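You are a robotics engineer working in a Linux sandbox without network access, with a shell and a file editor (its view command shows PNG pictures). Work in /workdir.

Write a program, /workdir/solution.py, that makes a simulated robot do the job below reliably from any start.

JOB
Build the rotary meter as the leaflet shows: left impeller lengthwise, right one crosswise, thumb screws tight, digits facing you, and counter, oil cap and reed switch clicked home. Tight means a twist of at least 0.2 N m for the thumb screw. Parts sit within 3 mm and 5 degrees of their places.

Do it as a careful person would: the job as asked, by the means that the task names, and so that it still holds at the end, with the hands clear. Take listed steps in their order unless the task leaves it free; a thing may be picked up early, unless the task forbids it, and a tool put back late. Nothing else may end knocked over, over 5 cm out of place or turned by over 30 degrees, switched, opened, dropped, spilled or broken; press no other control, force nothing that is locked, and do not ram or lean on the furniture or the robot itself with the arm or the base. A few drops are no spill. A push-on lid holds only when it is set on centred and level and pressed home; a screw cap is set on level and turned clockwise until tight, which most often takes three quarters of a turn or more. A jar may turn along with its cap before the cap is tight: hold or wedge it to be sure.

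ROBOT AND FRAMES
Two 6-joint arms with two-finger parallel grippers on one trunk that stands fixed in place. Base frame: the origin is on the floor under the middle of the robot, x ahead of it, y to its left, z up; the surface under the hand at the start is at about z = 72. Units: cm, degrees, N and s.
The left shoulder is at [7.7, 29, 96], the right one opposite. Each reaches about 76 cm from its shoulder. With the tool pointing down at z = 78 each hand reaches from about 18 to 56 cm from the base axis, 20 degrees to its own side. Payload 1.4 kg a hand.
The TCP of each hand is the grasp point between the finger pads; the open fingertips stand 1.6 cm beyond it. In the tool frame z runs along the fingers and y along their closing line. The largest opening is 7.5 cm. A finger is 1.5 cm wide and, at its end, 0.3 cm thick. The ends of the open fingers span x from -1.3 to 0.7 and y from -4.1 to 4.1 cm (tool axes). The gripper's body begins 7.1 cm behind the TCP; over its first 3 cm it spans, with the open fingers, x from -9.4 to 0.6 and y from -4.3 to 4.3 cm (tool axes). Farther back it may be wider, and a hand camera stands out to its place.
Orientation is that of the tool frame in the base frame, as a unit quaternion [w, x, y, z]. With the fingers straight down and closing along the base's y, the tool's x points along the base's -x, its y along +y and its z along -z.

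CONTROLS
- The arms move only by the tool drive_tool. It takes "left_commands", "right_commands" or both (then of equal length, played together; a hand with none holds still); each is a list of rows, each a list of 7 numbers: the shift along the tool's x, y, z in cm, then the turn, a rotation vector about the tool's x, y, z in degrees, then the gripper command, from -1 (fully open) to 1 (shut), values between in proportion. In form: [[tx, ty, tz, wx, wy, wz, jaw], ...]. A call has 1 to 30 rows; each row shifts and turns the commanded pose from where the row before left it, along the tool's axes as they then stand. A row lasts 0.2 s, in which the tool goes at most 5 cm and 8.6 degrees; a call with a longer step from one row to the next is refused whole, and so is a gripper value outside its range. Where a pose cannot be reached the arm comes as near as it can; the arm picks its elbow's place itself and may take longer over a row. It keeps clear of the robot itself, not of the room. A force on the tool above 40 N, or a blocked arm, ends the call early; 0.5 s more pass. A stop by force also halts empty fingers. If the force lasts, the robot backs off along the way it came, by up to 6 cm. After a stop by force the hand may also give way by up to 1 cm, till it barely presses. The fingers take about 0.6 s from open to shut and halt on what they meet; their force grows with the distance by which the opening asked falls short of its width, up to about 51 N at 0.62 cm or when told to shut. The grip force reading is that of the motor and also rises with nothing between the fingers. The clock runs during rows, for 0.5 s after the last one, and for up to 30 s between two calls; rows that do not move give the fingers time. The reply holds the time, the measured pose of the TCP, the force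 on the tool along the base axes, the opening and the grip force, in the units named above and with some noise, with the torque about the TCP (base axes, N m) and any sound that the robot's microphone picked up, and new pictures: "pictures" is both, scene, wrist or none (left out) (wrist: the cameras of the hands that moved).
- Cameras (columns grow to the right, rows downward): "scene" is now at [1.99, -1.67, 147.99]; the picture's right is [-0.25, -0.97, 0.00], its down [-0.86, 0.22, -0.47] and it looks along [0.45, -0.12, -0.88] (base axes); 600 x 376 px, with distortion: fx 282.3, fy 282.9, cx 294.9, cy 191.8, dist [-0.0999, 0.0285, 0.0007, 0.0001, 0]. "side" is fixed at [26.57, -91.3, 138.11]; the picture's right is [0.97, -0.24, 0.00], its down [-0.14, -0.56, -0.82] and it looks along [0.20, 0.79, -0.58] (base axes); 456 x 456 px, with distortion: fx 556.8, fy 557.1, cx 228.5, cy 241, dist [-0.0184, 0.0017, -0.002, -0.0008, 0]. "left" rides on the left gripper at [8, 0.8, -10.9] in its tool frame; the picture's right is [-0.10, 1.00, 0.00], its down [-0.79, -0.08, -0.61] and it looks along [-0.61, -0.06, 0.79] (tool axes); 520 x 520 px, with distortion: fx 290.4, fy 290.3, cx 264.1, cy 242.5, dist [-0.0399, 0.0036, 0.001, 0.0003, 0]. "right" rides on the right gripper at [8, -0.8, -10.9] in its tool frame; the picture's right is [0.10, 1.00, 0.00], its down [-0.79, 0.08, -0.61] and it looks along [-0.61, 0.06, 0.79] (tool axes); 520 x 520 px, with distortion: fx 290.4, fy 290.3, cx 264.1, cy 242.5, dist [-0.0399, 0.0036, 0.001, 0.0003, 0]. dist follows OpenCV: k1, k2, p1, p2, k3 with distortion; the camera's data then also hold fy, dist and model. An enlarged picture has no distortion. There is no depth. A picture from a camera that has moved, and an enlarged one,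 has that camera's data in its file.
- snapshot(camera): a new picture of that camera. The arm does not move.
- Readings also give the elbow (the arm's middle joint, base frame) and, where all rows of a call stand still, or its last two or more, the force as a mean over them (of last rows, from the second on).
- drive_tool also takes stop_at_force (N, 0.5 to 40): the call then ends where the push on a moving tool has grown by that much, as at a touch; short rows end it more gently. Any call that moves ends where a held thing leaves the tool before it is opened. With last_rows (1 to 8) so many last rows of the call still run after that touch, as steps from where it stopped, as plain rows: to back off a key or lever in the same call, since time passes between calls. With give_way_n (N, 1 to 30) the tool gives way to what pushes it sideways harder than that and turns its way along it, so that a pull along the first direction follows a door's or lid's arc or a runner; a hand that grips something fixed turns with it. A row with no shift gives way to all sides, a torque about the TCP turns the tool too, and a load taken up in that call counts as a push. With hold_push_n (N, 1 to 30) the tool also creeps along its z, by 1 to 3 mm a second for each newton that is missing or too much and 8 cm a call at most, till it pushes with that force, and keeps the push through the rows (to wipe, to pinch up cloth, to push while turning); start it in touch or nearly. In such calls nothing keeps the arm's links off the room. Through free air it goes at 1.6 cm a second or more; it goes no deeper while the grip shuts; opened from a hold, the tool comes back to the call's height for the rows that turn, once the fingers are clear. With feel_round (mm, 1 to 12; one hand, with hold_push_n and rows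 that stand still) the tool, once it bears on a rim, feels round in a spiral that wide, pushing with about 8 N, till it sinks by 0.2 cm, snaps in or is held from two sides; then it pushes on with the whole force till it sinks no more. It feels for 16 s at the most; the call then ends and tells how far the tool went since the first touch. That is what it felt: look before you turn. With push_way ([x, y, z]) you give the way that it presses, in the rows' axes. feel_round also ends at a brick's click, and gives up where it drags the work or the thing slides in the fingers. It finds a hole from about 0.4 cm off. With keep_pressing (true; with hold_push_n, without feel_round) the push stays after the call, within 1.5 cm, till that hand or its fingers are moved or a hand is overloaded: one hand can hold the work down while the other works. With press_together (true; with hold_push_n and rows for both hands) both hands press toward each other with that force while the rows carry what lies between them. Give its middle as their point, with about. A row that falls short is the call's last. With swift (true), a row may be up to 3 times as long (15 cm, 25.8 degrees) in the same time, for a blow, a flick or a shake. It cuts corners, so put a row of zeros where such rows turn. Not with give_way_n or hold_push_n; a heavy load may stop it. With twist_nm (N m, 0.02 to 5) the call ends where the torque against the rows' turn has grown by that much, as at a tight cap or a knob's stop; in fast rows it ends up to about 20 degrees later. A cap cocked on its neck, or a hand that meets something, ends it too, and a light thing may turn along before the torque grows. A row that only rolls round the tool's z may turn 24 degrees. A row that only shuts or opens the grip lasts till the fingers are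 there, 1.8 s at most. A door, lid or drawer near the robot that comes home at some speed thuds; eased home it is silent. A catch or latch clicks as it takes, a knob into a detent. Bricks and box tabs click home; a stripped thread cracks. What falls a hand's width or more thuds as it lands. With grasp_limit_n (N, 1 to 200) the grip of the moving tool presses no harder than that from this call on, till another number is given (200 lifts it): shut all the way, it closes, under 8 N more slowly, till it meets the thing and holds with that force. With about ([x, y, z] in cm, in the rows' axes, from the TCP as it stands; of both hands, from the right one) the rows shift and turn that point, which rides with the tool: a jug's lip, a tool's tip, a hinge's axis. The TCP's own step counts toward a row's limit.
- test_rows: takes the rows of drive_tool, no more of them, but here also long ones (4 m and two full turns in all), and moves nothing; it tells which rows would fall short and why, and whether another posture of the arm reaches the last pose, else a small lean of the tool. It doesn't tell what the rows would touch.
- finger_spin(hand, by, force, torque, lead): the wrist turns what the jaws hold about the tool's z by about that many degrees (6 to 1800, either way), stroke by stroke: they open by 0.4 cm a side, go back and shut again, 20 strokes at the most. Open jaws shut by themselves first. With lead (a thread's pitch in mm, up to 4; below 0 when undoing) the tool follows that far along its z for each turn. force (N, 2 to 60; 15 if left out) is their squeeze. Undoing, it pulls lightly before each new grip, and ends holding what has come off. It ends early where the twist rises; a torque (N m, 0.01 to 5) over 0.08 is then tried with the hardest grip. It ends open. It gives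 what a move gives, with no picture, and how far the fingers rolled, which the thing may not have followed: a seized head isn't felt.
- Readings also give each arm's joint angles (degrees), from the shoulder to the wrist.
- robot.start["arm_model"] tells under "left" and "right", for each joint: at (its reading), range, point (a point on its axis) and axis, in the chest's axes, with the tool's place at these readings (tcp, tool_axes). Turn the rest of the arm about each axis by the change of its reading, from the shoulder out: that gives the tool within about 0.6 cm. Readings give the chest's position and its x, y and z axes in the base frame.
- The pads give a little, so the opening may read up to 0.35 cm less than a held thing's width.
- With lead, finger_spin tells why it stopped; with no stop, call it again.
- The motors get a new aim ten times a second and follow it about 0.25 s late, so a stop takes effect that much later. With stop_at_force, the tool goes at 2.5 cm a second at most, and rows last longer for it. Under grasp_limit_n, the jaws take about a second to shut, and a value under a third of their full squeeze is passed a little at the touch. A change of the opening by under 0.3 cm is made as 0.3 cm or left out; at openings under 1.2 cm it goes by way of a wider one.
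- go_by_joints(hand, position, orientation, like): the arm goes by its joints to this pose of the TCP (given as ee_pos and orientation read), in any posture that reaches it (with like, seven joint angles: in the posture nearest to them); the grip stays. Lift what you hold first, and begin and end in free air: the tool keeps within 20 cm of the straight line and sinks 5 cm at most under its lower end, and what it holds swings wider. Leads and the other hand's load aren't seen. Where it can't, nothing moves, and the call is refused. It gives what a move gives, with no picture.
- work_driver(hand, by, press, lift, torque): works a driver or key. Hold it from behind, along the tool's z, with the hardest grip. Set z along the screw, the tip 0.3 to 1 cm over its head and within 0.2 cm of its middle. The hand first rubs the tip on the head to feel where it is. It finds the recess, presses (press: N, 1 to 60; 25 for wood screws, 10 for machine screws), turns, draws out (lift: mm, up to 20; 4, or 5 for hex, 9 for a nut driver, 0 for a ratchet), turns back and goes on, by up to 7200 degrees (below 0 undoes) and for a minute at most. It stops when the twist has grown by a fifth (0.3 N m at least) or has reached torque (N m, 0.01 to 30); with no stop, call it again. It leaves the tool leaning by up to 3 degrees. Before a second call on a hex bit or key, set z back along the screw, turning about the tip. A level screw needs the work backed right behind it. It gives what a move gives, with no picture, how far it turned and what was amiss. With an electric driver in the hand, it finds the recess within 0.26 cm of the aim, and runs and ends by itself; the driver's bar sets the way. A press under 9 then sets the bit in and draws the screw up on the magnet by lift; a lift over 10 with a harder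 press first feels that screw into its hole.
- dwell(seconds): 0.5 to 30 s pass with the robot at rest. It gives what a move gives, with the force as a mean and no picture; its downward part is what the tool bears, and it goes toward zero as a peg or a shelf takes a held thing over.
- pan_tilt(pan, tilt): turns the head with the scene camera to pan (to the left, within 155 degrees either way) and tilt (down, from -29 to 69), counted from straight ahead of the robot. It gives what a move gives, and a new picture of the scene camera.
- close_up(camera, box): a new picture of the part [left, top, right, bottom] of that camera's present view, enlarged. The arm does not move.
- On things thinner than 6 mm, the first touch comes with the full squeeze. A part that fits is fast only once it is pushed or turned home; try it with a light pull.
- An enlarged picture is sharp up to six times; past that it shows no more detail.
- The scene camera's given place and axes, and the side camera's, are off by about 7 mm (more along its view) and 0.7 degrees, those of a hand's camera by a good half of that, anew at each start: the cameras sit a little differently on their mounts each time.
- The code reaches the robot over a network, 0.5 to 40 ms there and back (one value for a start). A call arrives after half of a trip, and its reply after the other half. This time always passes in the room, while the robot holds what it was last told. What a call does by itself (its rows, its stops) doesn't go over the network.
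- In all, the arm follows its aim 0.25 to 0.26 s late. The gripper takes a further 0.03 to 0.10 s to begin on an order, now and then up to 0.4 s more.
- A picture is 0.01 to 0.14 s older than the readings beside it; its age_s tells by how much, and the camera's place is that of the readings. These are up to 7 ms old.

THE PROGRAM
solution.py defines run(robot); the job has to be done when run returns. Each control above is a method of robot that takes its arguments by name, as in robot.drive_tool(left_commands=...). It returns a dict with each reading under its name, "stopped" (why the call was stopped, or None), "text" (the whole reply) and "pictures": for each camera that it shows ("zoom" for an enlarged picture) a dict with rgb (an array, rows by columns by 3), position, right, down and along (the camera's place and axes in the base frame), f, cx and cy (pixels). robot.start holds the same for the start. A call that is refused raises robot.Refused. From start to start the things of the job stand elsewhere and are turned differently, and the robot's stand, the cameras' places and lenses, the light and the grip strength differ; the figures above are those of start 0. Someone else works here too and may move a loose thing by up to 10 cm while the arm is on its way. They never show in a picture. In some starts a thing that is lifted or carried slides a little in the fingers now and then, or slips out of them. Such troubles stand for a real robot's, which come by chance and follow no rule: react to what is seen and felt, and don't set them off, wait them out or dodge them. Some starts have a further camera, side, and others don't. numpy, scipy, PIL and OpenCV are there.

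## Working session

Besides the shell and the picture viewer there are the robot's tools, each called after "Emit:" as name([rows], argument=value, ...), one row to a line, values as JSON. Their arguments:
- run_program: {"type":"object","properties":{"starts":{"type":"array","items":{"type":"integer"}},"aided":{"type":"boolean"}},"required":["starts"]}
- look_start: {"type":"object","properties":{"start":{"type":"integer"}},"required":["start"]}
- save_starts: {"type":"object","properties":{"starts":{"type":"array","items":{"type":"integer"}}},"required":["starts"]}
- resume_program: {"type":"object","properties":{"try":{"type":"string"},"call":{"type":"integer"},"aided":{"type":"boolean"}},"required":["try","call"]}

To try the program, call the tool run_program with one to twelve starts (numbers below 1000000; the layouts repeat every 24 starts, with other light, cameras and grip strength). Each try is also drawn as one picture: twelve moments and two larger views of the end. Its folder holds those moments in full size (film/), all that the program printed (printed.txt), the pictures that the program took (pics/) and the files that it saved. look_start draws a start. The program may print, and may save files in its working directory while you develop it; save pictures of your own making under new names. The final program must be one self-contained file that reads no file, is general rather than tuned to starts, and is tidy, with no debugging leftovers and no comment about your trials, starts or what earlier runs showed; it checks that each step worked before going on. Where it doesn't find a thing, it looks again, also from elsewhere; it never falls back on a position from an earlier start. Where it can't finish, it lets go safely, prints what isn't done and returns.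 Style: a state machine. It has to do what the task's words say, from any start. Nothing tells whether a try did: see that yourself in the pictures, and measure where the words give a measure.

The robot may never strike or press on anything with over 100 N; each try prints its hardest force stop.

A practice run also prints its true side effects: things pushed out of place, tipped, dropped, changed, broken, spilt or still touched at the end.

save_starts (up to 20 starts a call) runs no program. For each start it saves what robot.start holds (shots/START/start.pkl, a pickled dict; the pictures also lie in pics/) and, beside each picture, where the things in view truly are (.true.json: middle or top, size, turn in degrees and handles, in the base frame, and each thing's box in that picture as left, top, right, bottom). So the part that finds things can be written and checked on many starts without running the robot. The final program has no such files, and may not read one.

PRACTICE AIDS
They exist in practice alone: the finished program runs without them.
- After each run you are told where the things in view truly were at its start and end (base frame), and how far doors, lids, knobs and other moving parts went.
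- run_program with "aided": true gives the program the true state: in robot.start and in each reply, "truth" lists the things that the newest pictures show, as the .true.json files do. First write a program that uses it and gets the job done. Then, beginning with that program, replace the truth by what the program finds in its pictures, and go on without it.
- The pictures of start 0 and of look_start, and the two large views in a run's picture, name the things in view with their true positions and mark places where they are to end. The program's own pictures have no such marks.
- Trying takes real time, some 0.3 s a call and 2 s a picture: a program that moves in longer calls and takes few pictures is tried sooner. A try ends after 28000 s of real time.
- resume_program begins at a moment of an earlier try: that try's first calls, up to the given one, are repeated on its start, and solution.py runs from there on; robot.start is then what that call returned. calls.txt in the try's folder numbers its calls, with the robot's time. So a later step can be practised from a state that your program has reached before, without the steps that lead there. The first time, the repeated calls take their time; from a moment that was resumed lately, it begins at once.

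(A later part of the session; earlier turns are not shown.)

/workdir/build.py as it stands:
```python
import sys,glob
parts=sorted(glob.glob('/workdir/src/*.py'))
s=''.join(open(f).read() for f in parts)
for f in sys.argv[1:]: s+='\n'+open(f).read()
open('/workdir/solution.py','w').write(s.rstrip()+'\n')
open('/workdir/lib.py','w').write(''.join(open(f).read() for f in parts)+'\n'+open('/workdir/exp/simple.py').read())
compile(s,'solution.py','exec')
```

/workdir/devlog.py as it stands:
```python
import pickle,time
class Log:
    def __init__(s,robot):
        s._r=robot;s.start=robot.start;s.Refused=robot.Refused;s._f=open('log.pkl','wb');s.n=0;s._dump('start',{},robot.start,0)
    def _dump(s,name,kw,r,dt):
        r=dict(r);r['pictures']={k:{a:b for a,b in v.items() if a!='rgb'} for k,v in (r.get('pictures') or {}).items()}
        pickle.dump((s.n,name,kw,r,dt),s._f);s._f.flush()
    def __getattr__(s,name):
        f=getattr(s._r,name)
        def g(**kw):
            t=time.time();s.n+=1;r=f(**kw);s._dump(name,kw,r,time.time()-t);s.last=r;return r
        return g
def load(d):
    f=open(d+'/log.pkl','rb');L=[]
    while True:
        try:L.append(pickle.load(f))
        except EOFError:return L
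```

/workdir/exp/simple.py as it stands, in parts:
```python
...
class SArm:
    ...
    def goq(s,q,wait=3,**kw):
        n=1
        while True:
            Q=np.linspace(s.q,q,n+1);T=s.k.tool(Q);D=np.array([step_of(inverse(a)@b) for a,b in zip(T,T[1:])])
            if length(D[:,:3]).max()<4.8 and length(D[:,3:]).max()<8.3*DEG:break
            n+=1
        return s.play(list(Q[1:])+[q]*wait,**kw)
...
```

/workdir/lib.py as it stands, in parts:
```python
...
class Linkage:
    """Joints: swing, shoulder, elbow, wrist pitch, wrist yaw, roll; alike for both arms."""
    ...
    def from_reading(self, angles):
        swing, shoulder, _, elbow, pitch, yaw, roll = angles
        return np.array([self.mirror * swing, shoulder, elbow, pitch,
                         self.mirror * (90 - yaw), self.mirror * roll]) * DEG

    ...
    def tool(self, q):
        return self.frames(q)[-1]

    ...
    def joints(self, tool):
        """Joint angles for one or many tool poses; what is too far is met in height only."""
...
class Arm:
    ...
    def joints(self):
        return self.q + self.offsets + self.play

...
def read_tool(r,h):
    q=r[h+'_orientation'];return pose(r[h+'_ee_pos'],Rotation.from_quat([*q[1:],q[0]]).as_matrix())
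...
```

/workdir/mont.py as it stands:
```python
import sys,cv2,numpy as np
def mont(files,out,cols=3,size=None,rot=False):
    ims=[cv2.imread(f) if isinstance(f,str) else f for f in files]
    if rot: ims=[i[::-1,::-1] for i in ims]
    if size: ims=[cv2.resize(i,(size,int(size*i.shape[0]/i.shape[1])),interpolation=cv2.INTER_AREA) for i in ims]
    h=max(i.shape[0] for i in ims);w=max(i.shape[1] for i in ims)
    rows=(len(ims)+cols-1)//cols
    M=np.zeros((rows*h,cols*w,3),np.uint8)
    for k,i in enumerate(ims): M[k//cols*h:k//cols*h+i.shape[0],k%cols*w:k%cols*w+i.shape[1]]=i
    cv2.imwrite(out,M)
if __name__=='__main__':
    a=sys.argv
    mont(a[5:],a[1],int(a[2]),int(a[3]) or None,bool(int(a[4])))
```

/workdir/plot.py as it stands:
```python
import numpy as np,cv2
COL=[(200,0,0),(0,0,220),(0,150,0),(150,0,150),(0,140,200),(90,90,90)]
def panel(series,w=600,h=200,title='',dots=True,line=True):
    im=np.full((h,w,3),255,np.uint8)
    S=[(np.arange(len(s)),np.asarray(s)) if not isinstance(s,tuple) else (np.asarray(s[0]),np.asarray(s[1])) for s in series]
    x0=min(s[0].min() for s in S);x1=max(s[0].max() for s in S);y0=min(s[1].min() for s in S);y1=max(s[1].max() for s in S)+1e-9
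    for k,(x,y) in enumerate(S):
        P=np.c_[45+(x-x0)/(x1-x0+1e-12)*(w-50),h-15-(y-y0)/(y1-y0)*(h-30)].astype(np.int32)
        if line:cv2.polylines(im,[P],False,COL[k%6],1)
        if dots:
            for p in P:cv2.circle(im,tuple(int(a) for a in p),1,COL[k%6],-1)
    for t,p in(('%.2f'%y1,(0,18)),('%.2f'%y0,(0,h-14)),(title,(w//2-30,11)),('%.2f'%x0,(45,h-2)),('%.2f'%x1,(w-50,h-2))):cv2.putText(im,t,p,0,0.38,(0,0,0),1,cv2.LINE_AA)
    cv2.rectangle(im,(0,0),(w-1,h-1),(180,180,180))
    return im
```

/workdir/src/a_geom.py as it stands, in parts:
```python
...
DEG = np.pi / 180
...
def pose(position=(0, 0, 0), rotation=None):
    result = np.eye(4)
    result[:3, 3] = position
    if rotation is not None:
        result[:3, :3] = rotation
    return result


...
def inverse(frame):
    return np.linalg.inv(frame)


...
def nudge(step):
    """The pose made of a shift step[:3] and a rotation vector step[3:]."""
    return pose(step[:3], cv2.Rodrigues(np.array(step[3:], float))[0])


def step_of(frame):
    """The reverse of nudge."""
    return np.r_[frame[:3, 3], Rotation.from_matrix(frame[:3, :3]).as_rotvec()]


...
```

```bash
cd /workdir; cat $(ls -d runs/* | tail -1)/out.txt | head -90
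```

```text
   #6 scene body m0.84 n771 s2.2 [ 1.44  0.28  1.    0.1  -1.12 -0.25] 
   #9 left fingers m0.84 n224 s3.1 [-0.73 -0.49  0.14 -0.29  0.29  0.37] 
   #10 left body m0.78 n703 s0.5 [ 0.09 -0.5   0.08 -0.06 -0.54 -0.48] 
   #12 left fingers m0.76 n224 s1.6 [ 0.01  0.   -0.04  0.05  0.11 -0.07] 
   #13 left body m0.81 n696 s2.0 [-0.23  0.11  0.04  0.37 -0.28 -0.17] 
   #16 right fingers m0.86 n224 s1.4 [-0.1  -0.16 -0.07 -0.15 -0.44 -0.14] 
   #17 right body m0.84 n674 s2.8 [ 0.72  0.51  0.45 -0.26 -3.11  1.24] 
   #19 right fingers m0.80 n224 s0.7 [ 0.    0.01 -0.02  0.09 -0.05 -0.02] 
   #20 right body m0.81 n708 s1.4 [ 0.01  0.22  0.06  0.12 -0.31  0.17] 
PLAN impeller cost 0.44 left pitch 30 h [0. 0. 7.] [-17.05  44.27  85.96  19.78   1.02  -1.77] [-44.74  53.7   68.    28.36   2.14  -3.69]
PLAN impeller cost 0.50 left pitch 30 h [0. 0. 7.] [-22.32  56.32  62.56  38.12 -19.81  38.61] [-45.71  54.27  66.8   29.8    7.56 -13.27]
 view #22 t48 [ 0.27  0.39  0.08  0.54 -0.57  0.26] F [0.19, 0.02, 2.15] w 3.3  
   #23 left impeller m0.63 n276 s2.8 [-0.26 -0.25 -0.23  0.05 -0.72 -2.21] 
 near #24 t50 [ 0.07  0.05 -0.08  0.1  -0.15 -0.08] F [0.1, -0.37, 2.13] w 1.99  
 near2 #24 t50 [ 0.07  0.05 -0.08  0.1  -0.15 -0.08] F [0.1, -0.37, 2.13] w 1.99  
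   #25 left impeller m0.63 n273 s2.0 [ 0.05 -0.18 -0.09 -0.19 -0.1  -0.53] 
   #25 left fingers m0.76 n30 s0.4 [-0.01 -0.    0.   -0.02  0.01 -0.01] 
 down #26 t53 [-0.06  0.06 -0.2  -0.19 -0.04  0.15] F [0.38, -0.63, 2.22] w 1.99  
 down2 #29 t56 [-0.04 -0.04 -0.01 -0.48  0.22  0.08] F [-6.05, 2.33, 0.46] w 1.99  
   #30 left impeller m0.64 n274 s1.7 [ 0.1  -0.06 -0.09  0.12  0.01 -0.34] 
 shut #32 t58 [ 0.02 -0.05 -0.08 -0.14  0.07 -0.35] F [-5.14, 1.68, 1.15] w 0.7  
 lift #33 t60  F [-0.41, 0.21, -4.54] w 0.7  
   #34 left impeller m0.55 n261 s0.7 [ 0.05 -0.01  0.01  0.11  0.72 -0.52] 
   #34 left fingers m0.82 n130 s0.5 [ 0.02 -0.01  0.   -0.    0.03 -0.  ] 
   TRUTH impeller in body [-25.7   8.3   7.1] foot 2.2 yaw -65 tilt 3 belief [-25.65   8.44   7.07]
   in hand [-0.11 -0.01  0.13  0.66  0.71  0.63]
 hover #35 t65 [ 0.19 -0.26  0.47 -0.32 -0.63 -0.2 ] F [-6.48, 7.22, -2.2] w 0.7  
   #36 left body m0.82 n548 s2.6 [ 0.12 -0.06  0.31 -0.04 -0.03  0.27] 
   #36 left impeller m0.58 n239 s1.3 [ 0.02 -0.01 -0.01  0.12  0.01  0.3 ] 
 low #37 t67 [ 0.36 -0.4   0.17 -0.61 -0.73 -0.39] F [0.46, -0.09, 0.95] w 0.7  
   #38 left body m0.82 n576 s1.1 [-0.02 -0.01  0.09  0.03  0.08  0.1 ] 
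   #38 left impeller m0.53 n232 s0.9 [-0.04  0.03  0.03  0.07  0.07  0.06] 
 trim #46 t76 [ 0.02  0.02  0.03  0.58  0.33 -0.09] F [4.76, -4.62, -1.81] w 0.7  
   #47 left body m0.82 n553 s2.3 [ 0.11 -0.02  0.3  -0.1  -0.13  0.03] 
   TRUTH impeller in body [-1.8 -0.1 10.8] foot 6.1 yaw -87 tilt 0 belief [-1.68 -0.02 10.78]
 in 3.3 #48 t79 [ 0.16  0.06  0.03 -0.07 -0.25 -0.04] F [-0.99, 1.26, 0.62] w 0.7  
 in 1.3 #49 t81 [-0.14 -0.15 -0.29 -0.09 -0.06 -0.09] F [0.13, -0.62, 1.25] w 0.7  
 in 0.3 #50 t83 [ 0.    0.22 -0.07  0.36  0.09 -0.1 ] F [0.69, -0.21, 0.97] w 0.7  
 in -0.5 #51 t85 [-0.22  0.03 -0.45  0.32  0.25 -0.15] F [0.4, -1.35, 4.7] w 0.7  
   #52 left body m0.82 n627 s2.0 [0.19 0.14 0.   0.07 0.1  0.32] 
   TRUTH impeller in body [-1.6  0.   5.7] foot 0.9 yaw -87 tilt 0 belief [-1.49  0.18  5.55]
 feel #53 t102 [-0.49  0.54  0.11  3.13  2.99  0.21] F [-2.3, 0.99, 8.71] w 0.7  ['the left tool went since the first touch: [0.05, -0.04, -0.05]']
   #54 left body m0.81 n622 s1.2 [ 0.    0.02 -0.06  0.12  0.13  0.22] 
   #54 left impeller m0.71 n44 s0.5 [-0.04  0.03  0.04 -0.11 -0.11  0.  ] 
   TRUTH impeller in body [-1.6  0.1  5.7] foot 0.9 yaw -87 tilt 0 belief [-1.31  0.34  5.58]
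 open #55 t104  F [0.14, -0.89, 4.14] w 1.69  
   #57 left body m0.81 n643 s2.3 [ 0.2   0.05  0.21 -0.14 -0.13  0.21] 
   #57 left impeller m0.52 n90 s1.8 [-0.05 -0.07  0.28  0.49  0.8  -0.02] 
   TRUTH impeller in body [-1.6  0.   5.7] foot 0.9 yaw -88 tilt 0 belief [-1.81 -0.15  4.76]
 up #58 t108  F [2.7, -2.3, -1.6] w 1.69  
   lag [ 0.1   1.31 -9.31  7.43  0.71  0.52]
PLAN impeller cost 0.58 left pitch 30 h [0. 0. 7.] [-28.76  54.39  66.55  33.42  16.13 -30.07] [-46.17  60.23  55.5   34.35  -2.08   3.63]
 view #60 t111 [-0.32  0.01 -1.23  0.92  0.9  -0.11] F [-8.5, 4.8, -1.26] w 3.3  
   #61 left impeller m0.65 n278 s3.1 [-0.29 -0.04 -0.04  0.35 -1.09  1.16] 
 near #62 t114 [-0.41  0.08 -0.42  0.86  0.57 -0.02] F [0.57, 0.39, 2.24] w 1.99  
 near2 #69 t121 [ 0.11 -0.03  0.29 -0.3   0.35  0.22] F [4.29, -2.42, -1.23] w 1.99  
   #70 left impeller m0.64 n277 s3.0 [ 0.12 -0.4   0.14 -0.12 -0.57  0.21] 
   #70 left fingers m0.82 n52 s0.8 [-0.03 -0.    0.01 -0.08 -0.01 -0.  ] 
 down #71 t124 [ 0.24 -0.22  0.06 -0.31 -0.49 -0.06] F [0.3, -0.08, 2.47] w 1.99  
 down2 #79 t133 [-0.25  0.16 -0.3  -0.49 -0.68 -0.37] F [-6.61, 4.38, 0.16] w 1.99  
   #80 left impeller m0.70 n277 s2.5 [ 0.03 -0.1  -0.08  0.2   0.04  0.49] 
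 shut #82 t136 [-0.26  0.05 -0.38 -0.52 -0.55 -0.13] F [-2.75, 2.48, 1.04] w 0.7  
 lift #83 t138  F [-0.23, 0.64, -3.88] w 0.7  
   #84 left impeller m0.58 n294 s0.9 [ 0.05 -0.06  0.04  0.19  0.35  0.66] 
   #84 left fingers m0.80 n124 s0.8 [ 0.03 -0.   -0.   -0.    0.03  0.12] 
   TRUTH impeller in body [-16.9   8.2   7.1] foot 2.3 yaw -125 tilt 2 belief [-16.87   8.14   7.2 ]
   in hand [ 0.32 -0.01  0.2   0.06 -0.16 -0.6 ]
 hover #85 t142 [ 0.47  0.08  0.44 -0.44 -0.51  0.65] F [8.49, -8.85, -0.34] w 0.7  
   #86 left body m0.81 n325 s3.6 [ 0.14 -0.22  0.43 -0.37  0.03 -0.16] 
   #86 left impeller m0.66 n272 s0.9 [ 0.03 -0.04 -0.03  0.1  -0.01  0.04] 
 low #87 t144 [ 0.16 -0.21  0.15 -0.25 -0.2  -0.3 ] F [7.6, -8.64, -0.93] w 0.7  
   #88 left body m0.82 n370 s2.9 [ 0.15  0.11  0.18 -0.13  0.17  0.34] 
   #88 left impeller m0.63 n270 s0.9 [ 0.02 -0.04 -0.02 -0.03 -0.06 -0.01] 
 trim #92 t149 [ 0.05 -0.    0.04  0.15  0.17  0.22] F [6.25, -7.37, -1.03] w 0.7  
   #93 left body m0.81 n354 s1.8 [ 0.06  0.01  0.15 -0.1   0.1  -0.03] 
   TRUTH impeller in body [ 1.5 -0.1 10.9] foot 6.1 yaw 177 tilt 1 belief [ 1.59  0.03 10.86]
 in 3.3 #94 t152 [-0.14  0.39 -0.55  0.64  0.24 -0.58] F [1.21, -2.95, 6.0] w 0.7  
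 in 1.3 #95 t155 [ 0.16 -0.02  0.48  0.09 -0.42 -0.05] F [0.56, -1.48, 1.13] w 0.7  
 in 0.3 #96 t156 [ 0.11  0.21  0.23  0.07 -0.1   0.14] F [-0.48, -0.01, 1.12] w 0.7  
 in -0.5 #97 t158 [-0.09  0.04 -0.42  0.01 -0.06  0.01] F [1.23, -2.74, 6.91] w 0.7  
   #98 left body m0.81 n534 s1.1 [ 0.09  0.09 -0.03  0.09  0.06  0.12] 
   TRUTH impeller in body [1.6 0.1 5.7] foot 0.9 yaw 177 tilt 1 belief [1.75 0.16 5.58]
 feel #99 t175 [-0.11  0.28  0.09  1.14  0.01  0.25] F [-3.07, 1.08, 8.75] w 0.7  ['the left tool went since the first touch: [0.06, -0.02, 0.0]']
   #100 left body m0.81 n525 s1.1 [ 0.07  0.05 -0.05  0.05  0.04  0.15] 
   #100 left impeller m0.67 n52 s0.5 [-0.04  0.03  0.02 -0.18 -0.04 -0.03] 
   TRUTH impeller in body [1.7 0.1 5.7] foot 0.9 yaw 177 tilt 1 belief [1.8  0.19 5.59]
 open #101 t176  F [0.47, -1.6, 3.55] w 1.69  
   #103 left body m0.82 n479 s2.6 [ 0.17  0.01  0.27 -0.15 -0.12  0.1 ] 
   #103 left impeller m0.65 n94 s4.1 [ 0.16 -0.29  0.22  6.5   2.85 -0.08] 
   TRUTH impeller in body [1.6 0.  5.7] foot 0.9 yaw 176 tilt 0 belief [2.29 0.68 4.93]
```

```bash
cd /workdir && tail -n +91 runs/011_start0/out.txt | grep -v "fingers\|view\|near " | cut -c1-150; ls runs/011_start0; sed -n 20,34p runs/011_start0/calls.txt | cut -c1-120; cat > /tmp/a.py <<'E'
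from dev import *
L=load('runs/011_start0')
for n in set(l[1] for l in L): print(n,sum(l[1]==n for l in L),sum(l[4] for l in L if l[1]==n))
E
./py /tmp/a.py
```

```text
 up #104 t180  F [-1.1, -0.1, -2.4] w 1.69  
   lag [-0.19 -0.91 -5.3   4.01  1.03  0.19]
PLAN dowel pin cost 0.38 left pitch 22 h [0.  0.  2.4] [-24.33  33.51 116.31  13.67  15.51 -42.07] [-41.74  63.12  50.12  45.69   8.01 -19.88]
PLAN dowel pin cost 0.30 right pitch 22 h [0.  0.  2.4] [ 50.2   62.14  61.61  36.56 -11.1   28.27] [ 31.5   46.4   81.35  35.11 -14.78  39.62]
   #108 right dowel pin m0.73 n83 s0.7 [ 0.26 -0.25  0.06  0.18 -0.27  0.46] 
 near2 #109 t196 [ 0.02 -0.07 -0.21 -0.26  0.06  0.21] F [-0.16, 0.66, 2.2] w 1.99  
   #110 right dowel pin m0.68 n85 s0.9 [ 0.03 -0.03 -0.02  0.12  0.17 -0.25] 
 down #111 t198 [ 0.06  0.   -0.13 -0.18  0.2  -0.14] F [-0.36, 0.91, 2.49] w 1.99  
 down2 #115 t203 [-0.06 -0.05 -0.05 -0.08 -0.15  0.24] F [-3.97, -4.15, 1.7] w 1.99  
   #116 right dowel pin m0.79 n84 s0.6 [ 0.03  0.02 -0.04  0.12  0.03  0.12] 
 shut #118 t205 [-0.03  0.05  0.16  0.17 -0.22  0.16] F [-5.85, -6.82, 1.59] w 0.66  
 lift #119 t207  F [-0.14, 0.72, -3.19] w 0.66  
   #120 right dowel pin m0.72 n54 s0.4 [ 0.01 -0.06 -0.01  0.04 -0.07 -0.12] 
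   TRUTH dowel pin in body [-20.7  -5.3   4.1] foot 2.3 yaw -90 tilt 1 belief [-20.79  -4.86   4.3 ]
   in hand [-0.03  0.   -0.14 -0.11 -0.41 -0.04]
 hover #121 t211 [ 0.14  0.34  0.51  0.75 -0.73 -0.02] F [-0.16, 0.17, 1.99] w 0.66  
   #122 right body m0.83 n593 s2.8 [ 0.14 -0.37 -0.1  -0.29 -0.18 -0.67] 
   #122 right dowel pin m0.66 n53 s1.3 [ 0.03  0.02 -0.02  0.07 -0.12  0.1 ] 
 low #123 t213 [ 0.01 -0.06  0.23  0.07 -0.47 -0.01] F [0.14, 0.76, 2.21] w 0.66  
   #124 right body m0.83 n603 s1.4 [ 0.05 -0.08 -0.09 -0.08  0.03 -0.2 ] 
   #124 right dowel pin m0.75 n53 s0.7 [ 0.04 -0.   -0.03  0.02 -0.13 -0.9 ] 
 trim #129 t219 [-0.01 -0.01 -0.04 -0.17 -0.18 -0.11] F [5.55, 4.38, -1.77] w 0.66  
   #130 right body m0.83 n588 s2.1 [ 0.09 -0.04  0.17  0.11 -0.06 -0.05] 
 trim #138 t228 [-0.    0.12 -0.16  0.01 -0.03  0.02] F [5.47, 4.17, -1.24] w 0.66  
   #139 right body m0.83 n587 s1.1 [ 0.11 -0.05  0.06  0.02 -0.09 -0.07] 
 trim #147 t237 [-0.09 -0.02 -0.06 -0.75  0.71 -0.49] F [5.15, 4.02, -1.46] w 0.66  
   #148 right body m0.83 n579 s0.7 [ 0.06 -0.02  0.04  0.04 -0.05 -0.06] 
   TRUTH dowel pin in body [-4.6  1.7  8.3] foot 6.5 yaw -119 tilt 1 belief [-4.59  1.8   8.19]
 in 0.7 #149 t240 [-0.39 -0.49 -0.52 -0.84  0.93 -0.32] F [-5.75, -4.68, 0.26] w 0.66  
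 in -0.5 #150 t242 [-0.58 -0.28 -1.57 -0.88  1.2   0.03] F [0.02, 1.76, 10.3] w 0.66  
   #151 right body m0.83 n554 s3.3 [-0.05 -0.12 -0.27 -0.19  0.13 -0.28] 
   TRUTH dowel pin in body [-4.9  2.2  7.7] foot 5.9 yaw -119 tilt 1 belief [-4.91  2.4   7.52]
 feel #152 t259 [-0.66 -0.67 -1.26 -1.18  3.46  1.1 ] F [-2.02, -0.6, 10.07] w 0.66  ['the right tool went since the first touch: [0.06, 0.03, -0.01]'
   #153 right body m0.82 n557 s3.4 [-0.09  0.22 -0.11 -0.07  0.03  0.18] 
   #153 right dowel pin m0.71 n50 s0.6 [ 0.07 -0.01 -0.04  0.18 -0.17  0.14] 
   TRUTH dowel pin in body [-4.9  2.4  7.7] foot 5.9 yaw -121 tilt 3 belief [-4.98  2.5   7.55]
 open #154 t262  F [-0.2, 0.09, 0.3] w 1.66  
   #156 right body m0.84 n543 s3.1 [ 0.17  0.06  0.29 -0.16 -0.39 -0.02] 
   #156 right dowel pin m0.17 n109 s1.5 [-0.13  0.08 -0.18 -0.84 -0.58  0.13] REJ
   TRUTH dowel pin in body [-2.4  0.   6.2] foot 5.7 yaw 79 tilt 90 belief [-4.82  2.66  7.69]
 up #157 t266  F [3.2, 1.6, -1.7] w 1.66  
   lag [ -1.27   4.13 -11.59   9.58   0.89  -0.83]
PLAN dowel pin cost 0.82 right pitch 30 h [0.  0.  2.4] [ 54.38  66.07  55.96  30.23 -11.91  21.43] [ 25.47  45.04  84.31  48.43 -29.91  85.53]
   #160 right dowel pin m0.73 n85 s1.0 [-0.1  -0.03  0.13  0.44 -0.01  0.42] 
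 near2 #164 t275 [-0.11 -0.1   0.07 -0.85  0.23 -0.35] F [0.61, 1.98, 1.77] w 1.96  
   #165 right dowel pin m0.72 n85 s2.4 [ 0.22 -0.18  0.13 -0.01 -0.    0.2 ] 
 down #166 t277 [-0.33 -0.6  -1.24 -0.96  0.67  0.14] F [-5.41, -7.06, 1.31] w 1.96  
 down2 #174 t286 [-0.01  0.03 -0.03  0.86 -0.85  0.29] F [-3.16, -4.37, 0.91] w 1.96  
   #175 right dowel pin m0.71 n85 s1.0 [ 0.14 -0.    0.04  0.13  0.03  0.06] 
 shut #177 t288 [ 0.11  0.01  0.03  0.84 -0.88  0.33] F [-0.84, -0.21, 1.56] w 0.69  
 lift #178 t291  F [0.51, 0.62, -4.08] w 0.69  
   #179 right dowel pin m0.72 n58 s0.5 [-0.05  0.01  0.02 -0.49 -0.05  0.53] 
   TRUTH dowel pin in body [-26.4  -5.    3.2] foot 1.4 yaw -93 tilt 1 belief [-26.64  -4.92   3.43]
   in hand [-0.08 -0.    0.01 -0.26 -1.04 -0.86]
 hover #180 t296 [-0.01 -0.03  0.14  0.27 -0.04  0.23] F [0.41, 0.79, 1.9] w 0.69  
   #181 right body m0.80 n315 s2.4 [-0.2  -0.27 -0.13 -0.15  0.32 -0.28] 
   #181 right dowel pin m0.70 n49 s0.8 [ 0.01 -0.02 -0.03  0.04 -0.02 -0.12] 
 low #182 t298 [-0.09 -0.01 -0.1  -0.09  0.02 -0.14] F [-0.21, 0.98, 2.37] w 0.69  
   #183 right body m0.78 n328 s1.1 [-0.08 -0.05 -0.07  0.01  0.12  0.01] 
   #183 right dowel pin m0.55 n44 s1.2 [-0.02  0.   -0.    0.04  0.02  0.11] 
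 trim #191 t308 [-0.02  0.04 -0.07 -0.57 -0.06 -0.6 ] F [2.92, 1.7, -1.74] w 0.69  
   #192 right body m0.80 n328 s1.4 [ 0.08 -0.04  0.1   0.06 -0.14 -0.15] 
 trim #193 t309 [-0.03  0.02 -0.03 -0.49  0.18  0.11] F [3.74, 2.48, -1.96] w 0.69  
   #194 right body m0.79 n327 s1.7 [ 0.   -0.07  0.06 -0.07 -0.03 -0.07] 
   TRUTH dowel pin in body [4.6 1.7 8.2] foot 6.4 yaw 175 tilt 1 belief [4.59 1.78 8.15]
 in 0.7 #195 t311 [ 0.08 -0.11  0.32 -0.13  0.   -0.17] F [0.64, 0.62, 2.2] w 0.69  
 in -0.5 #196 t313 [ 0.01  0.1  -0.38 -0.18  0.07  0.2 ] F [-1.82, 0.34, 6.36] w 0.69  
   #197 right body m0.76 n328 s3.4 [-0.17 -0.06 -0.23  0.05  0.6  -0.1 ] 
   TRUTH dowel pin in body [4.7 1.8 6.5] foot 4.7 yaw 175 tilt 1 belief [4.73 1.91 6.33]
 feel #198 t330 [-0.14  0.11  0.    0.67  0.37  0.01] F [-3.5, 0.7, 9.92] w 0.69  ['the right tool went since the first touch: [0.01, 0.03, -0.01]']
   #199 right body m0.77 n327 s2.8 [ 0.   -0.04 -0.16  0.04  0.28 -0.11] 
   #199 right dowel pin m0.00 n0 s0.0 [ 0. -0.  0.  0. -0. -0.] REJ
   TRUTH dowel pin in body [4.6 1.8 6.5] foot 4.7 yaw 175 tilt 0 belief [4.73 1.93 6.32]
 open #200 t333  F [-0.05, -0.08, 0.15] w 1.69  
   #202 right body m0.77 n304 s3.8 [ 0.04 -0.16  0.25 -0.06 -0.18 -0.06] 
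   #202 right dowel pin m0.00 n0 s0.0 [-0.  0. -0.  0. -0.  0.] REJ
   TRUTH dowel pin in body [4.7 1.8 6.5] foot 4.7 yaw 175 tilt 0 belief [4.52 1.93 6.46]
 up #203 t336  F [1.3, 1.5, -2.5] w 1.69  
   lag [-0.39 -2.88 -1.31  2.35 -0.41  0.73]
PLAN head plate cost 0.62 right pitch 8 h [0. 0. 1.] [  2.18  58.65  71.75  47.38   7.16 -72.68] [ 27.69  47.49  78.42  50.51   6.6  -61.21]
   #206 right head plate m0.75 n360 s2.9 [-0.81 -0.79 -0.22  0.13  0.38 -1.06] 
 near2 #208 t345 [ 0.08 -0.01  0.24 -0.08 -0.06  0.14] F [-0.46, 0.99, 1.93] w 7.1  
   #209 right head plate m0.76 n359 s1.3 [-0.1   0.   -0.11  0.04  0.16 -0.03] 
 down #210 t347 [-0.21  0.09 -0.11  0.11  0.2  -0.09] F [-0.45, 0.58, 2.17] w 7.1  
 down2 #218 t356 [-0.04  0.03  0.01 -0.26 -0.26  0.08] F [-5.79, 0.35, 1.22] w 7.1  
   #219 right head plate m0.76 n359 s1.2 [-0.11  0.   -0.11  0.01  0.15 -0.02] 
 shut #221 t359 [-0.16  0.03 -0.07 -0.33 -0.    0.06] F [-6.38, 0.48, 1.62] w 5.87  
 lift #222 t361  F [-0.01, 0.27, -5.59] w 5.87  
   #223 right head plate m0.75 n344 s2.0 [ 0.15 -0.11 -0.05 -0.05 -0.2  -0.03] 
   TRUTH head plate in body [19.7  6.4  3.2] foot 2.5 yaw -105 tilt 0 belief [19.95  6.44  3.47]
   in hand [ 0.09 -0.    0.1   0.29  0.33 -0.08]
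 hover #224 t365 [ 0.14  0.05 -0.32 -0.31 -0.12  0.51] F [7.74, 3.01, -2.01] w 5.87  
   #225 right body m0.69 n178 s2.2 [ 0.09  0.23  0.19  0.23 -0.25  0.27] 
   #225 right head plate m0.65 n205 s0.4 [ 0.    0.01 -0.02  0.04  0.06  0.  ] 
 low #226 t367 [ 0.22  0.22  0.46  0.44 -0.59  0.27] F [1.1, -0.41, 0.06] w 5.87  
   #227 right body m0.71 n198 s2.2 [-0.08  0.    0.11  0.07  0.37 -0.01] 
   #227 right head plate m0.66 n218 s0.2 [ 0.    0.   -0.01  0.    0.01  0.01] 
 trim #233 t374 [ 0.03 -0.03 -0.02 -0.4   0.43 -0.09] F [5.25, 2.6, -3.34] w 5.87  
   #234 right body m0.67 n168 s1.4 [ 0.03  0.05  0.11  0.01 -0.09  0.22] 
 trim #242 t383 [-0.09 -0.06 -0.1  -0.17  0.94  0.14] F [6.45, 2.4, -2.88] w 5.87  
   #243 right body m0.67 n165 s1.2 [ 0.1   0.09  0.1   0.08 -0.2   0.08] 
   TRUTH head plate in body [ 0.   0.  11.7] foot 10.9 yaw -90 tilt 1 belief [-0.04 -0.05 11.75]
 in 3.5 #244 t386 [-0.1   0.07  0.07 -0.37  0.25 -0.  ] F [0.6, 0.72, 0.4] w 5.87  
 in 2.6 #245 t387 [ 0.07  0.01  0.11  0.25 -0.21 -0.22] F [0.06, -0.22, -0.15] w 5.87  
 in 1.5 #246 t389 [-0.09  0.06  0.04 -0.18 -0.12  0.09] F [0.42, 0.15, -0.1] w 5.87  
 in -0.4 #247 t392 [-0.05 -0.12 -0.88 -0.01  0.07  0.  ] F [2.59, 0.68, 7.51] w 5.87  
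   #248 right body m0.81 n186 s1.9 [-0.09  0.03  0.1   0.21  0.03  0.2 ] 
   TRUTH head plate in body [-0.1  0.1  7.3] foot 6.5 yaw -90 tilt 0 belief [-0.12  0.06  7.06]
 feel #249 t409 [-0.11 -0.12 -0.35  0.44  0.08  1.23] F [-1.14, -1.17, 7.82] w 5.87  ['the right tool went since the first touch: [0.03, 0.03, -0.04]'
   #250 right body m0.81 n183 s1.4 [-0.03  0.04  0.01  0.16 -0.01  0.26] 
   #250 right head plate m0.75 n271 s1.2 [ 0.    0.02 -0.01  1.2   0.02 -0.03] 
   TRUTH head plate in body [-0.1  0.1  7.2] foot 6.4 yaw -92 tilt 1 belief [-0.18  0.09  6.96]
 open #251 t410  F [-1.56, -1.43, 2.28] w 6.76  
   #253 right body m0.57 n283 s2.3 [ 0.07  0.05 -0.   -0.04  0.23  0.03] 
   #253 right head plate m0.41 n274 s1.6 [ 0.08 -0.06  0.03 -1.58 -2.53 -0.66] 
   TRUTH head plate in body [0.  0.1 7.1] foot 5.9 yaw -92 tilt 4 belief [-0.18  0.31  5.47]
 up #254 t414  F [-0.3, -0.7, -1.8] w 6.76  
   lag [ 0.19 -3.68  0.62  0.85 -0.58 -0.55]
calls.txt
film
film.png
fits.pkl
log.pkl
out.txt
pics
printed.txt
solution.py
20 36.3 s close_up
21 42.4 s drive_tool
22 47.7 s drive_tool
23 47.7 s close_up
24 49.5 s drive_tool
25 49.5 s close_up
26 52.6 s drive_tool
27 53.7 s drive_tool
28 54.8 s drive_tool
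29 55.9 s drive_tool
30 55.9 s close_up
31 57.0 s drive_tool
32 58.2 s drive_tool
33 60.3 s drive_tool
34 60.3 s close_up
pan_tilt 1 1.9523470401763916
close_up 63 78.68170928955078
drive_tool 186 486.2692332267761
start 1 0
go_by_joints 7 5.8849875926971436
```

```bash
cd /workdir && cat >> dev.py <<'E'
def moves(d,h):
    L=load(d);st=L[0][3];k=Linkage(st,h);T=read_tool(st,h);q0=k.joints(T);a0=q0;out=[]
    for n,name,kw,r,dt in L[1:]:
        if name=='go_by_joints' and kw['hand']==h: T=pose(kw['position'],Rotation.from_quat(np.roll(kw['orientation'],-1)).as_matrix());A=[k.joints(T)]
        elif name!='drive_tool' or h+'_commands' not in kw: continue
        else:
            A=[]
            for row in kw[h+'_commands']: T=T@nudge(np.array(row[:6])*[1,1,1,DEG,DEG,DEG]);A.append(k.joints(T))
        q=k.joints(read_tool(r,h));out.append(dict(n=n,A=np.array(A)/DEG,a0=a0/DEG,q0=q0/DEG,q=q/DEG,kw=kw,r=r,name=name,k=k));q0=q;a0=A[-1]
    return out
E
cat > /tmp/a.py <<'E'
from dev import *
np.set_printoptions(formatter={'float':lambda x:'   . ' if abs(x)<.025 else '%5.2f'%x})
for h,R in(('left',(69,79)),('right',(122,149))):
  for m in moves('runs/011_start0',h):
    if R[0]<m['n']<=R[1]: print(m['n'],'da',(m['A'][-1]-m['a0'])[:5],'dq',(m['q']-m['q0'])[:5],'lag',(m['A'][-1]-m['q'])[:5])
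E
./py /tmp/a.py
```

```text
71 da [-0.12  6.75  3.67 -5.46 -0.11] dq [-0.08  2.89  2.69 -5.04 -0.09] lag [-0.36  1.78  0.71 -1.17 -0.79]
72 da [   .     .     .  -0.72 -0.24] dq [-0.04  0.22  0.07 -0.31  0.04] lag [-0.32  1.56  0.64 -1.58 -1.06]
73 da [   .     .  -3.51    .  -0.12] dq [   .   0.11 -1.77 -0.71    . ] lag [-0.31  1.45 -1.11 -0.87 -1.19]
74 da [   .   0.80    .   4.02    . ] dq [ 0.04  0.13 -0.08  1.54 -0.17] lag [-0.35  2.12 -1.03  1.62 -1.02]
75 da [   .   0.40    .   0.61    . ] dq [   .   0.72  0.09  0.83 -0.07] lag [-0.33  1.80 -1.12  1.40 -0.94]
76 da [   .     .  -0.72  0.40  2.38] dq [-0.03  0.11 -0.49  0.63  0.43] lag [-0.30  1.69 -1.35  1.18  1.01]
77 da [   .     .  -0.44    .     . ] dq [-0.04  0.23 -0.54  0.24  0.09] lag [-0.26  1.47 -1.24  0.93  0.92]
78 da [   .     .  -0.37  0.46    . ] dq [   .   0.03 -0.08  0.05    . ] lag [-0.26  1.44 -1.53  1.34  0.91]
79 da [   .     .  -0.35  0.22    . ] dq [   .   0.11 -1.17  0.58 -0.09] lag [-0.26  1.33 -0.71  0.98  1.01]
123 da [-0.20  1.10  1.82 -3.38 -0.09] dq [-0.09  1.32  1.20 -2.86  0.11] lag [-0.51  1.22  1.47 -1.81 -1.05]
125 da [   .     .     .     .  -0.23] dq [   .   0.07  0.14 -0.30 -0.31] lag [-0.54  1.15  1.33 -1.51 -0.98]
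126 da [   .  -3.83    .   3.13  2.40] dq [-0.07 -0.34  0.26  1.19  0.29] lag [-0.47 -2.34  1.07  0.43  1.12]
127 da [   .  -0.22    .  -3.38  0.14] dq [-0.04 -0.41  0.30 -2.09  0.18] lag [-0.43 -2.14  0.78 -0.86  1.08]
128 da [   .     .     .   1.92  0.20] dq [-0.04 -0.05  0.10    .   0.32] lag [-0.39 -2.09  0.67  1.06  0.95]
129 da [   .     .     .   0.53    . ] dq [   .   0.06 -0.19  0.71    . ] lag [-0.41 -2.15  0.86  0.88  0.95]
131 da [   .  -0.22    .     .  -2.29] dq [ 0.05 -0.31  0.03  0.10 -0.54] lag [-0.46 -2.06  0.83  0.79 -0.80]
132 da [   .     .     .     .     . ] dq [-0.08    .     .   0.03  0.18] lag [-0.38 -2.03  0.83  0.75 -0.98]
133 da [   .     .     .     .     . ] dq [   .     .     .     .     . ] lag [-0.37 -2.02  0.80  0.77 -0.99]
134 da [   .     .     .     .   2.09] dq [   .  -0.06  0.11 -0.07  0.23] lag [-0.37 -1.96  0.69  0.84  0.87]
135 da [   .     .     .     .     . ] dq [   .     .     .   0.04 -0.05] lag [-0.35 -1.95  0.70  0.80  0.92]
136 da [   .     .     .     .     . ] dq [   .   0.13 -0.05  0.23    . ] lag [-0.37 -2.08  0.74  0.56  0.91]
137 da [   .     .     .  -1.76    . ] dq [-0.03 -0.10  0.18 -0.22    . ] lag [-0.34 -1.98  0.56 -0.98  0.93]
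138 da [   .     .     .  -0.32  0.15] dq [   .   0.04 -0.16    .     . ] lag [-0.33 -2.01  0.72 -1.28  1.10]
140 da [   .     .     .  -0.41  0.13] dq [   .  -0.15  0.38 -0.89  0.10] lag [-0.34 -1.86  0.34 -0.81  1.13]
141 da [   .     .   1.33    .     . ] dq [   .  -0.05  0.73    .   0.09] lag [-0.33 -1.80  0.93 -0.79  1.04]
142 da [   .  -0.42    .  -0.57    . ] dq [-0.04 -0.05    .     .   0.10] lag [-0.29 -2.18  0.94 -1.33  0.93]
143 da [   .     .     .  -0.61    . ] dq [   .  -0.06  0.14 -0.60 -0.11] lag [-0.31 -2.13  0.80 -1.35  1.04]
144 da [   .  -0.20    .     .     . ] dq [   .  -0.18  0.18 -0.30    . ] lag [-0.31 -2.15  0.61 -1.05  1.06]
145 da [   .     .     .     .   0.22] dq [   .   0.06 -0.13  0.15  0.12] lag [-0.30 -2.21  0.75 -1.21  1.16]
146 da [   .     .     .     .     . ] dq [-0.03 -0.07  0.11 -0.11  0.10] lag [-0.27 -2.14  0.64 -1.09  1.06]
147 da [   .     .     .     .     . ] dq [   .  -0.17  0.16 -0.30    . ] lag [-0.28 -1.98  0.48 -0.79  1.03]
149 da [ 0.73  5.14 -2.77 -0.76 -2.28] dq [ 0.29  1.55 -0.99 -0.73 -0.19] lag [ 0.16  1.61 -1.31 -0.82 -1.05]
```

```bash
cd /workdir && cat > /tmp/a.py <<'E'
from dev import *
np.set_printoptions(formatter={'float':lambda x:'%6.2f'%x})
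M=moves('runs/011_start0','right')
for m in M:
    if 128<m['n']<=149: r=m['r'];print(m['n'],'aim',m['A'][-1][1:4],'ja',(m['k'].from_reading(r['right_joint angles'])/DEG)[1:4],'ik',m['q'][1:4],r['right_ee_pos'],r['right_orientation'],r['right_elbow'])
E=np.array([m['k'].from_reading(m['r']['right_joint angles'])/DEG-m['q'] for m in M]);print(E.mean(0),E.std(0))
E
./py /tmp/a.py
```

```text
129 aim [ 41.75  81.71  36.75] ja [ 43.80  80.90  35.90] ik [ 43.90  80.85  35.87] [47.81, -5.14, 82.08] [0.214, 0.071, 0.974, -0.012] [23.01, -19.01, 115.0]
131 aim [ 41.53  81.71  36.75] ja [ 43.50  80.90  36.00] ik [ 43.59  80.88  35.97] [47.89, -5.2, 82.33] [0.218, 0.075, 0.973, -0.014] [22.89, -18.99, 115.1]
132 aim [ 41.53  81.71  36.75] ja [ 43.50  81.00  36.00] ik [ 43.57  80.88  36.00] [47.89, -5.22, 82.34] [0.217, 0.075, 0.973, -0.013] [22.89, -18.99, 115.1]
133 aim [ 41.53  81.71  36.75] ja [ 43.50  81.00  36.00] ik [ 43.55  80.90  35.99] [47.89, -5.23, 82.34] [0.217, 0.075, 0.973, -0.013] [22.89, -18.99, 115.1]
134 aim [ 41.53  81.71  36.75] ja [ 43.50  81.00  36.00] ik [ 43.50  81.02  35.91] [47.84, -5.17, 82.33] [0.216, 0.076, 0.973, -0.011] [22.9, -18.99, 115.2]
135 aim [ 41.53  81.71  36.75] ja [ 43.50  81.00  36.00] ik [ 43.48  81.01  35.96] [47.84, -5.22, 82.34] [0.216, 0.074, 0.973, -0.012] [22.9, -19.09, 115.19]
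136 aim [ 41.53  81.71  36.75] ja [ 43.40  81.20  36.00] ik [ 43.61  80.97  36.19] [47.75, -5.24, 82.24] [0.214, 0.076, 0.974, -0.013] [22.9, -19.09, 115.19]
137 aim [ 41.53  81.71  34.99] ja [ 43.40  81.20  35.90] ik [ 43.51  81.15  35.97] [47.77, -5.28, 82.25] [0.215, 0.074, 0.974, -0.013] [22.9, -19.09, 115.19]
138 aim [ 41.53  81.71  34.68] ja [ 43.40  81.20  35.80] ik [ 43.55  80.99  35.96] [47.85, -5.27, 82.3] [0.216, 0.072, 0.974, -0.013] [22.9, -19.09, 115.19]
140 aim [ 41.53  81.71  34.26] ja [ 43.40  81.40  35.10] ik [ 43.39  81.37  35.07] [47.99, -5.14, 82.31] [0.22, 0.072, 0.973, -0.009] [22.9, -19.09, 115.19]
141 aim [ 41.53  83.03  34.26] ja [ 43.30  82.10  35.00] ik [ 43.34  82.10  35.05] [47.64, -5.35, 81.99] [0.215, 0.07, 0.974, -0.012] [22.9, -19.09, 115.19]
142 aim [ 41.11  83.03  33.70] ja [ 43.30  82.10  35.00] ik [ 43.29  82.10  35.03] [47.66, -5.34, 82.03] [0.215, 0.07, 0.974, -0.011] [22.9, -19.09, 115.19]
143 aim [ 41.11  83.03  33.08] ja [ 43.20  82.20  34.50] ik [ 43.24  82.24  34.43] [47.82, -5.25, 82.06] [0.219, 0.071, 0.973, -0.009] [22.9, -19.09, 115.19]
144 aim [ 40.91  83.03  33.08] ja [ 43.00  82.50  34.10] ik [ 43.06  82.42  34.14] [47.88, -5.2, 82.14] [0.221, 0.074, 0.972, -0.007] [22.8, -19.2, 115.31]
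145 aim [ 40.91  83.03  33.08] ja [ 43.00  82.50  34.10] ik [ 43.12  82.29  34.29] [47.86, -5.19, 82.14] [0.22, 0.072, 0.973, -0.007] [22.8, -19.2, 115.31]
146 aim [ 40.91  83.03  33.08] ja [ 43.00  82.50  34.10] ik [ 43.05  82.39  34.18] [47.86, -5.19, 82.15] [0.22, 0.072, 0.973, -0.006] [22.8, -19.2, 115.31]
147 aim [ 40.91  83.03  33.08] ja [ 42.80  82.60  34.00] ik [ 42.88  82.56  33.87] [47.91, -5.17, 82.23] [0.222, 0.069, 0.973, -0.005] [22.8, -19.19, 115.39]
149 aim [ 46.04  80.26  32.33] ja [ 44.40  81.60  33.10] ik [ 44.43  81.57  33.14] [48.23, -4.7, 81.53] [0.224, 0.071, 0.972, -0.004] [23.1, -18.81, 114.89]
[ -0.01  -0.05   0.04   0.00  -0.01  -0.00] [  0.04   0.07   0.10   0.10   0.06   0.06]
```

```bash
cd /workdir && cat > /tmp/a.py <<'E'
from dev import *
from plot import panel
M=moves('runs/006_start1','right')[3:]
JA=np.array([m['k'].from_reading(m['r']['right_joint angles'])/DEG for m in M]);Q=np.array([m['q'] for m in M]);A=np.array([m['A'][-1] for m in M])
print((JA-Q).mean(0),(JA-Q).std(0))
ims=[panel([A[:,j],JA[:,j],Q[:,j]],title='j%d'%(j+1)) for j in range(6)]
mont(ims,'/tmp/m.png',3)
for h in('left','right'):
  M=moves('runs/011_start0',h);E=np.array([m['k'].from_reading(m['r'][h+'_joint angles'])/DEG-m['q'] for m in M]);g=np.array([m['r'][h+'_grasp_force']>20 for m in M]);print(E[g].std(0),E[~g].std(0))
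print(M[-20]['r']['text'])
E
./py /tmp/a.py
```

```text
[ 0.02 -0.01  0.04 -0.02 -0.01  0.02] [0.03 0.06 0.09 0.08 0.05 0.05]
[0.03 0.09 0.16 0.13 0.06 0.04] [0.02 0.05 0.09 0.1  0.07 0.06]
[0.04 0.06 0.09 0.1  0.06 0.06] [0.03 0.07 0.11 0.1  0.06 0.06]
t: 374.0
left_ee_pos: [16.64, 49.69, 101.4]
left_orientation: [0.122, -0.5, 0.853, 0.084]
left_ft_force: [-0.2, 0.5, -0.5]
left_mean force: [0.16, 0.52, 0.2]
left_wrist_torque: [-0.04, -0.03, -0.05]
left_width: 1.69
left_grasp_force: 0.0
left_joint angles: [-60.7, -16.1, 0.0, 110.0, 69.0, 91.3, -0.1]
left_elbow: [3.4, 25.4, 121.4]
right_ee_pos: [46.45, -9.8, 85.46]
right_orientation: [-0.071, 0.714, -0.696, -0.031]
right_ft_force: [5.6, 2.3, -3.4]
right_mean force: [5.25, 2.6, -3.34]
right_wrist_torque: [0.1, -0.03, -0.08]
right_width: 5.87
right_grasp_force: 51.3
right_joint angles: [29.3, 42.3, 0.0, 74.5, 56.4, 84.4, -61.8]
right_elbow: [23.2, -20.31, 115.5]
right joints allow a turn about the tool's z of: [190.0, -50.0]
chest position: [0.0, -0.01, 96.02]
chest axes: [[1.0, 0.0, 0.0], [0.0, 1.0, 0.0], [0.0, 0.0, 1.0]]
head pan, tilt: [-11.3, 59.1]
```

View /tmp/m.png

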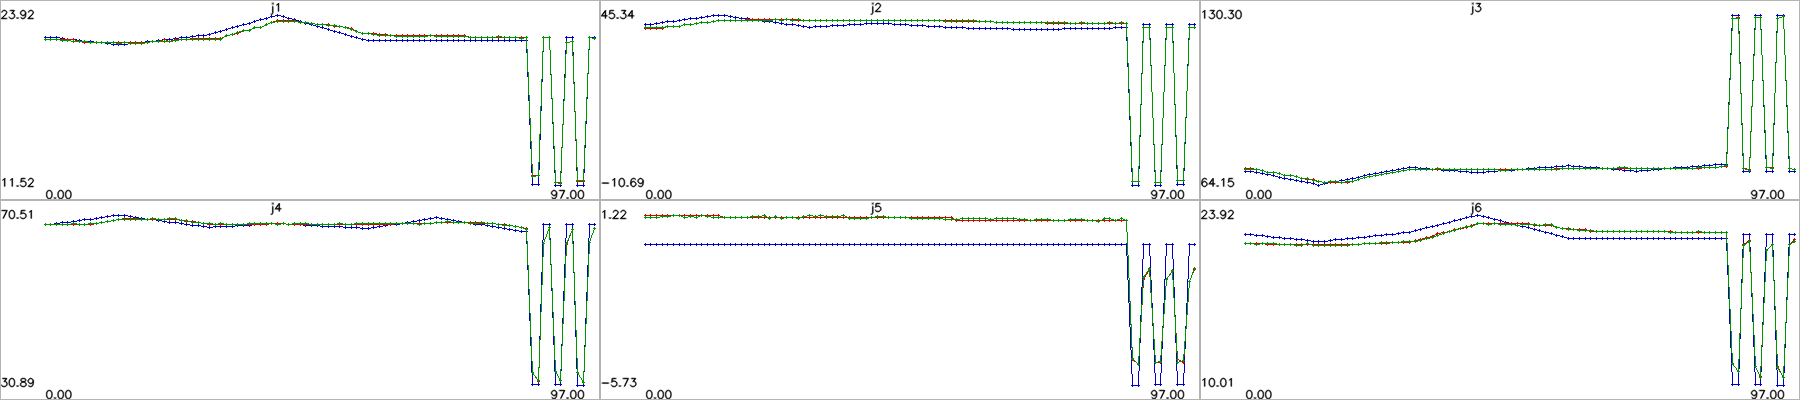

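```bash
cd /workdir && cat > exp/e5.py <<'E'
def run(robot):
    robot=Log(robot);A=[SArm(robot,h) for h in('left','right')]
    q0=[np.array([-5*a.k.mirror,42,78,38,0,0])*DEG for a in A]
    for a,q in zip(A,q0): a.goq(q)
    def both(D):
        kw={}
        for a,q,rows in zip(A,q0,D):
            R=[]
            for d in rows:
                T=a.k.tool(q+np.array(d)*DEG);s=step_of(inverse(a.T)@T);a.T=T;R.append([*map(float,s[:3]),*map(float,s[3:]/DEG),-1])
            kw[a.h+'_commands']=R
        return robot.drive_tool(**kw)
    Z=np.zeros(6);rng=np.random.default_rng(0)
    mode=int(robot.start['pictures']['scene']['f']*10)==2823
    if mode:
        tri=np.r_[np.arange(1,11),[10]*4,np.arange(9,-11,-1),[-10]*4,np.arange(-9,8),0,0]/10
        for amp in(([0,0,2.6,0,0,0],[1.2,3.2,0,0,0,0]),([0,0,0,2.4,2.4,2.4],[0,3.2,-2.6,2.4,0,0])):
            for x in tri: both([[x*np.array(a)]*2 for a in amp])
    else:
        H=np.array([.42,1.75,1.3,1,1,.8]);S=np.array([0,-.3,-.15,0,0,0]);g=Z.copy();lag=Z.copy()
        for i in range(70):
            d=rng.choice([-.6,-.3,0,0,.3,.6],6)*[.5,.5,1,1,1,1]-np.sign(g)*(abs(g)>1.5)*.3;g=g+d;lag=np.where(d!=0,np.sign(d)*H,lag)
            e=g+S+np.sign(d)*H
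            both([[e-d-.15*np.sign(d)*H,e-d/2,e,e,e,g+S],[g+S+lag]*6])
E
python3 build.py devlog.py exp/simple.py exp/e5.py
```

```text
(no output)
```

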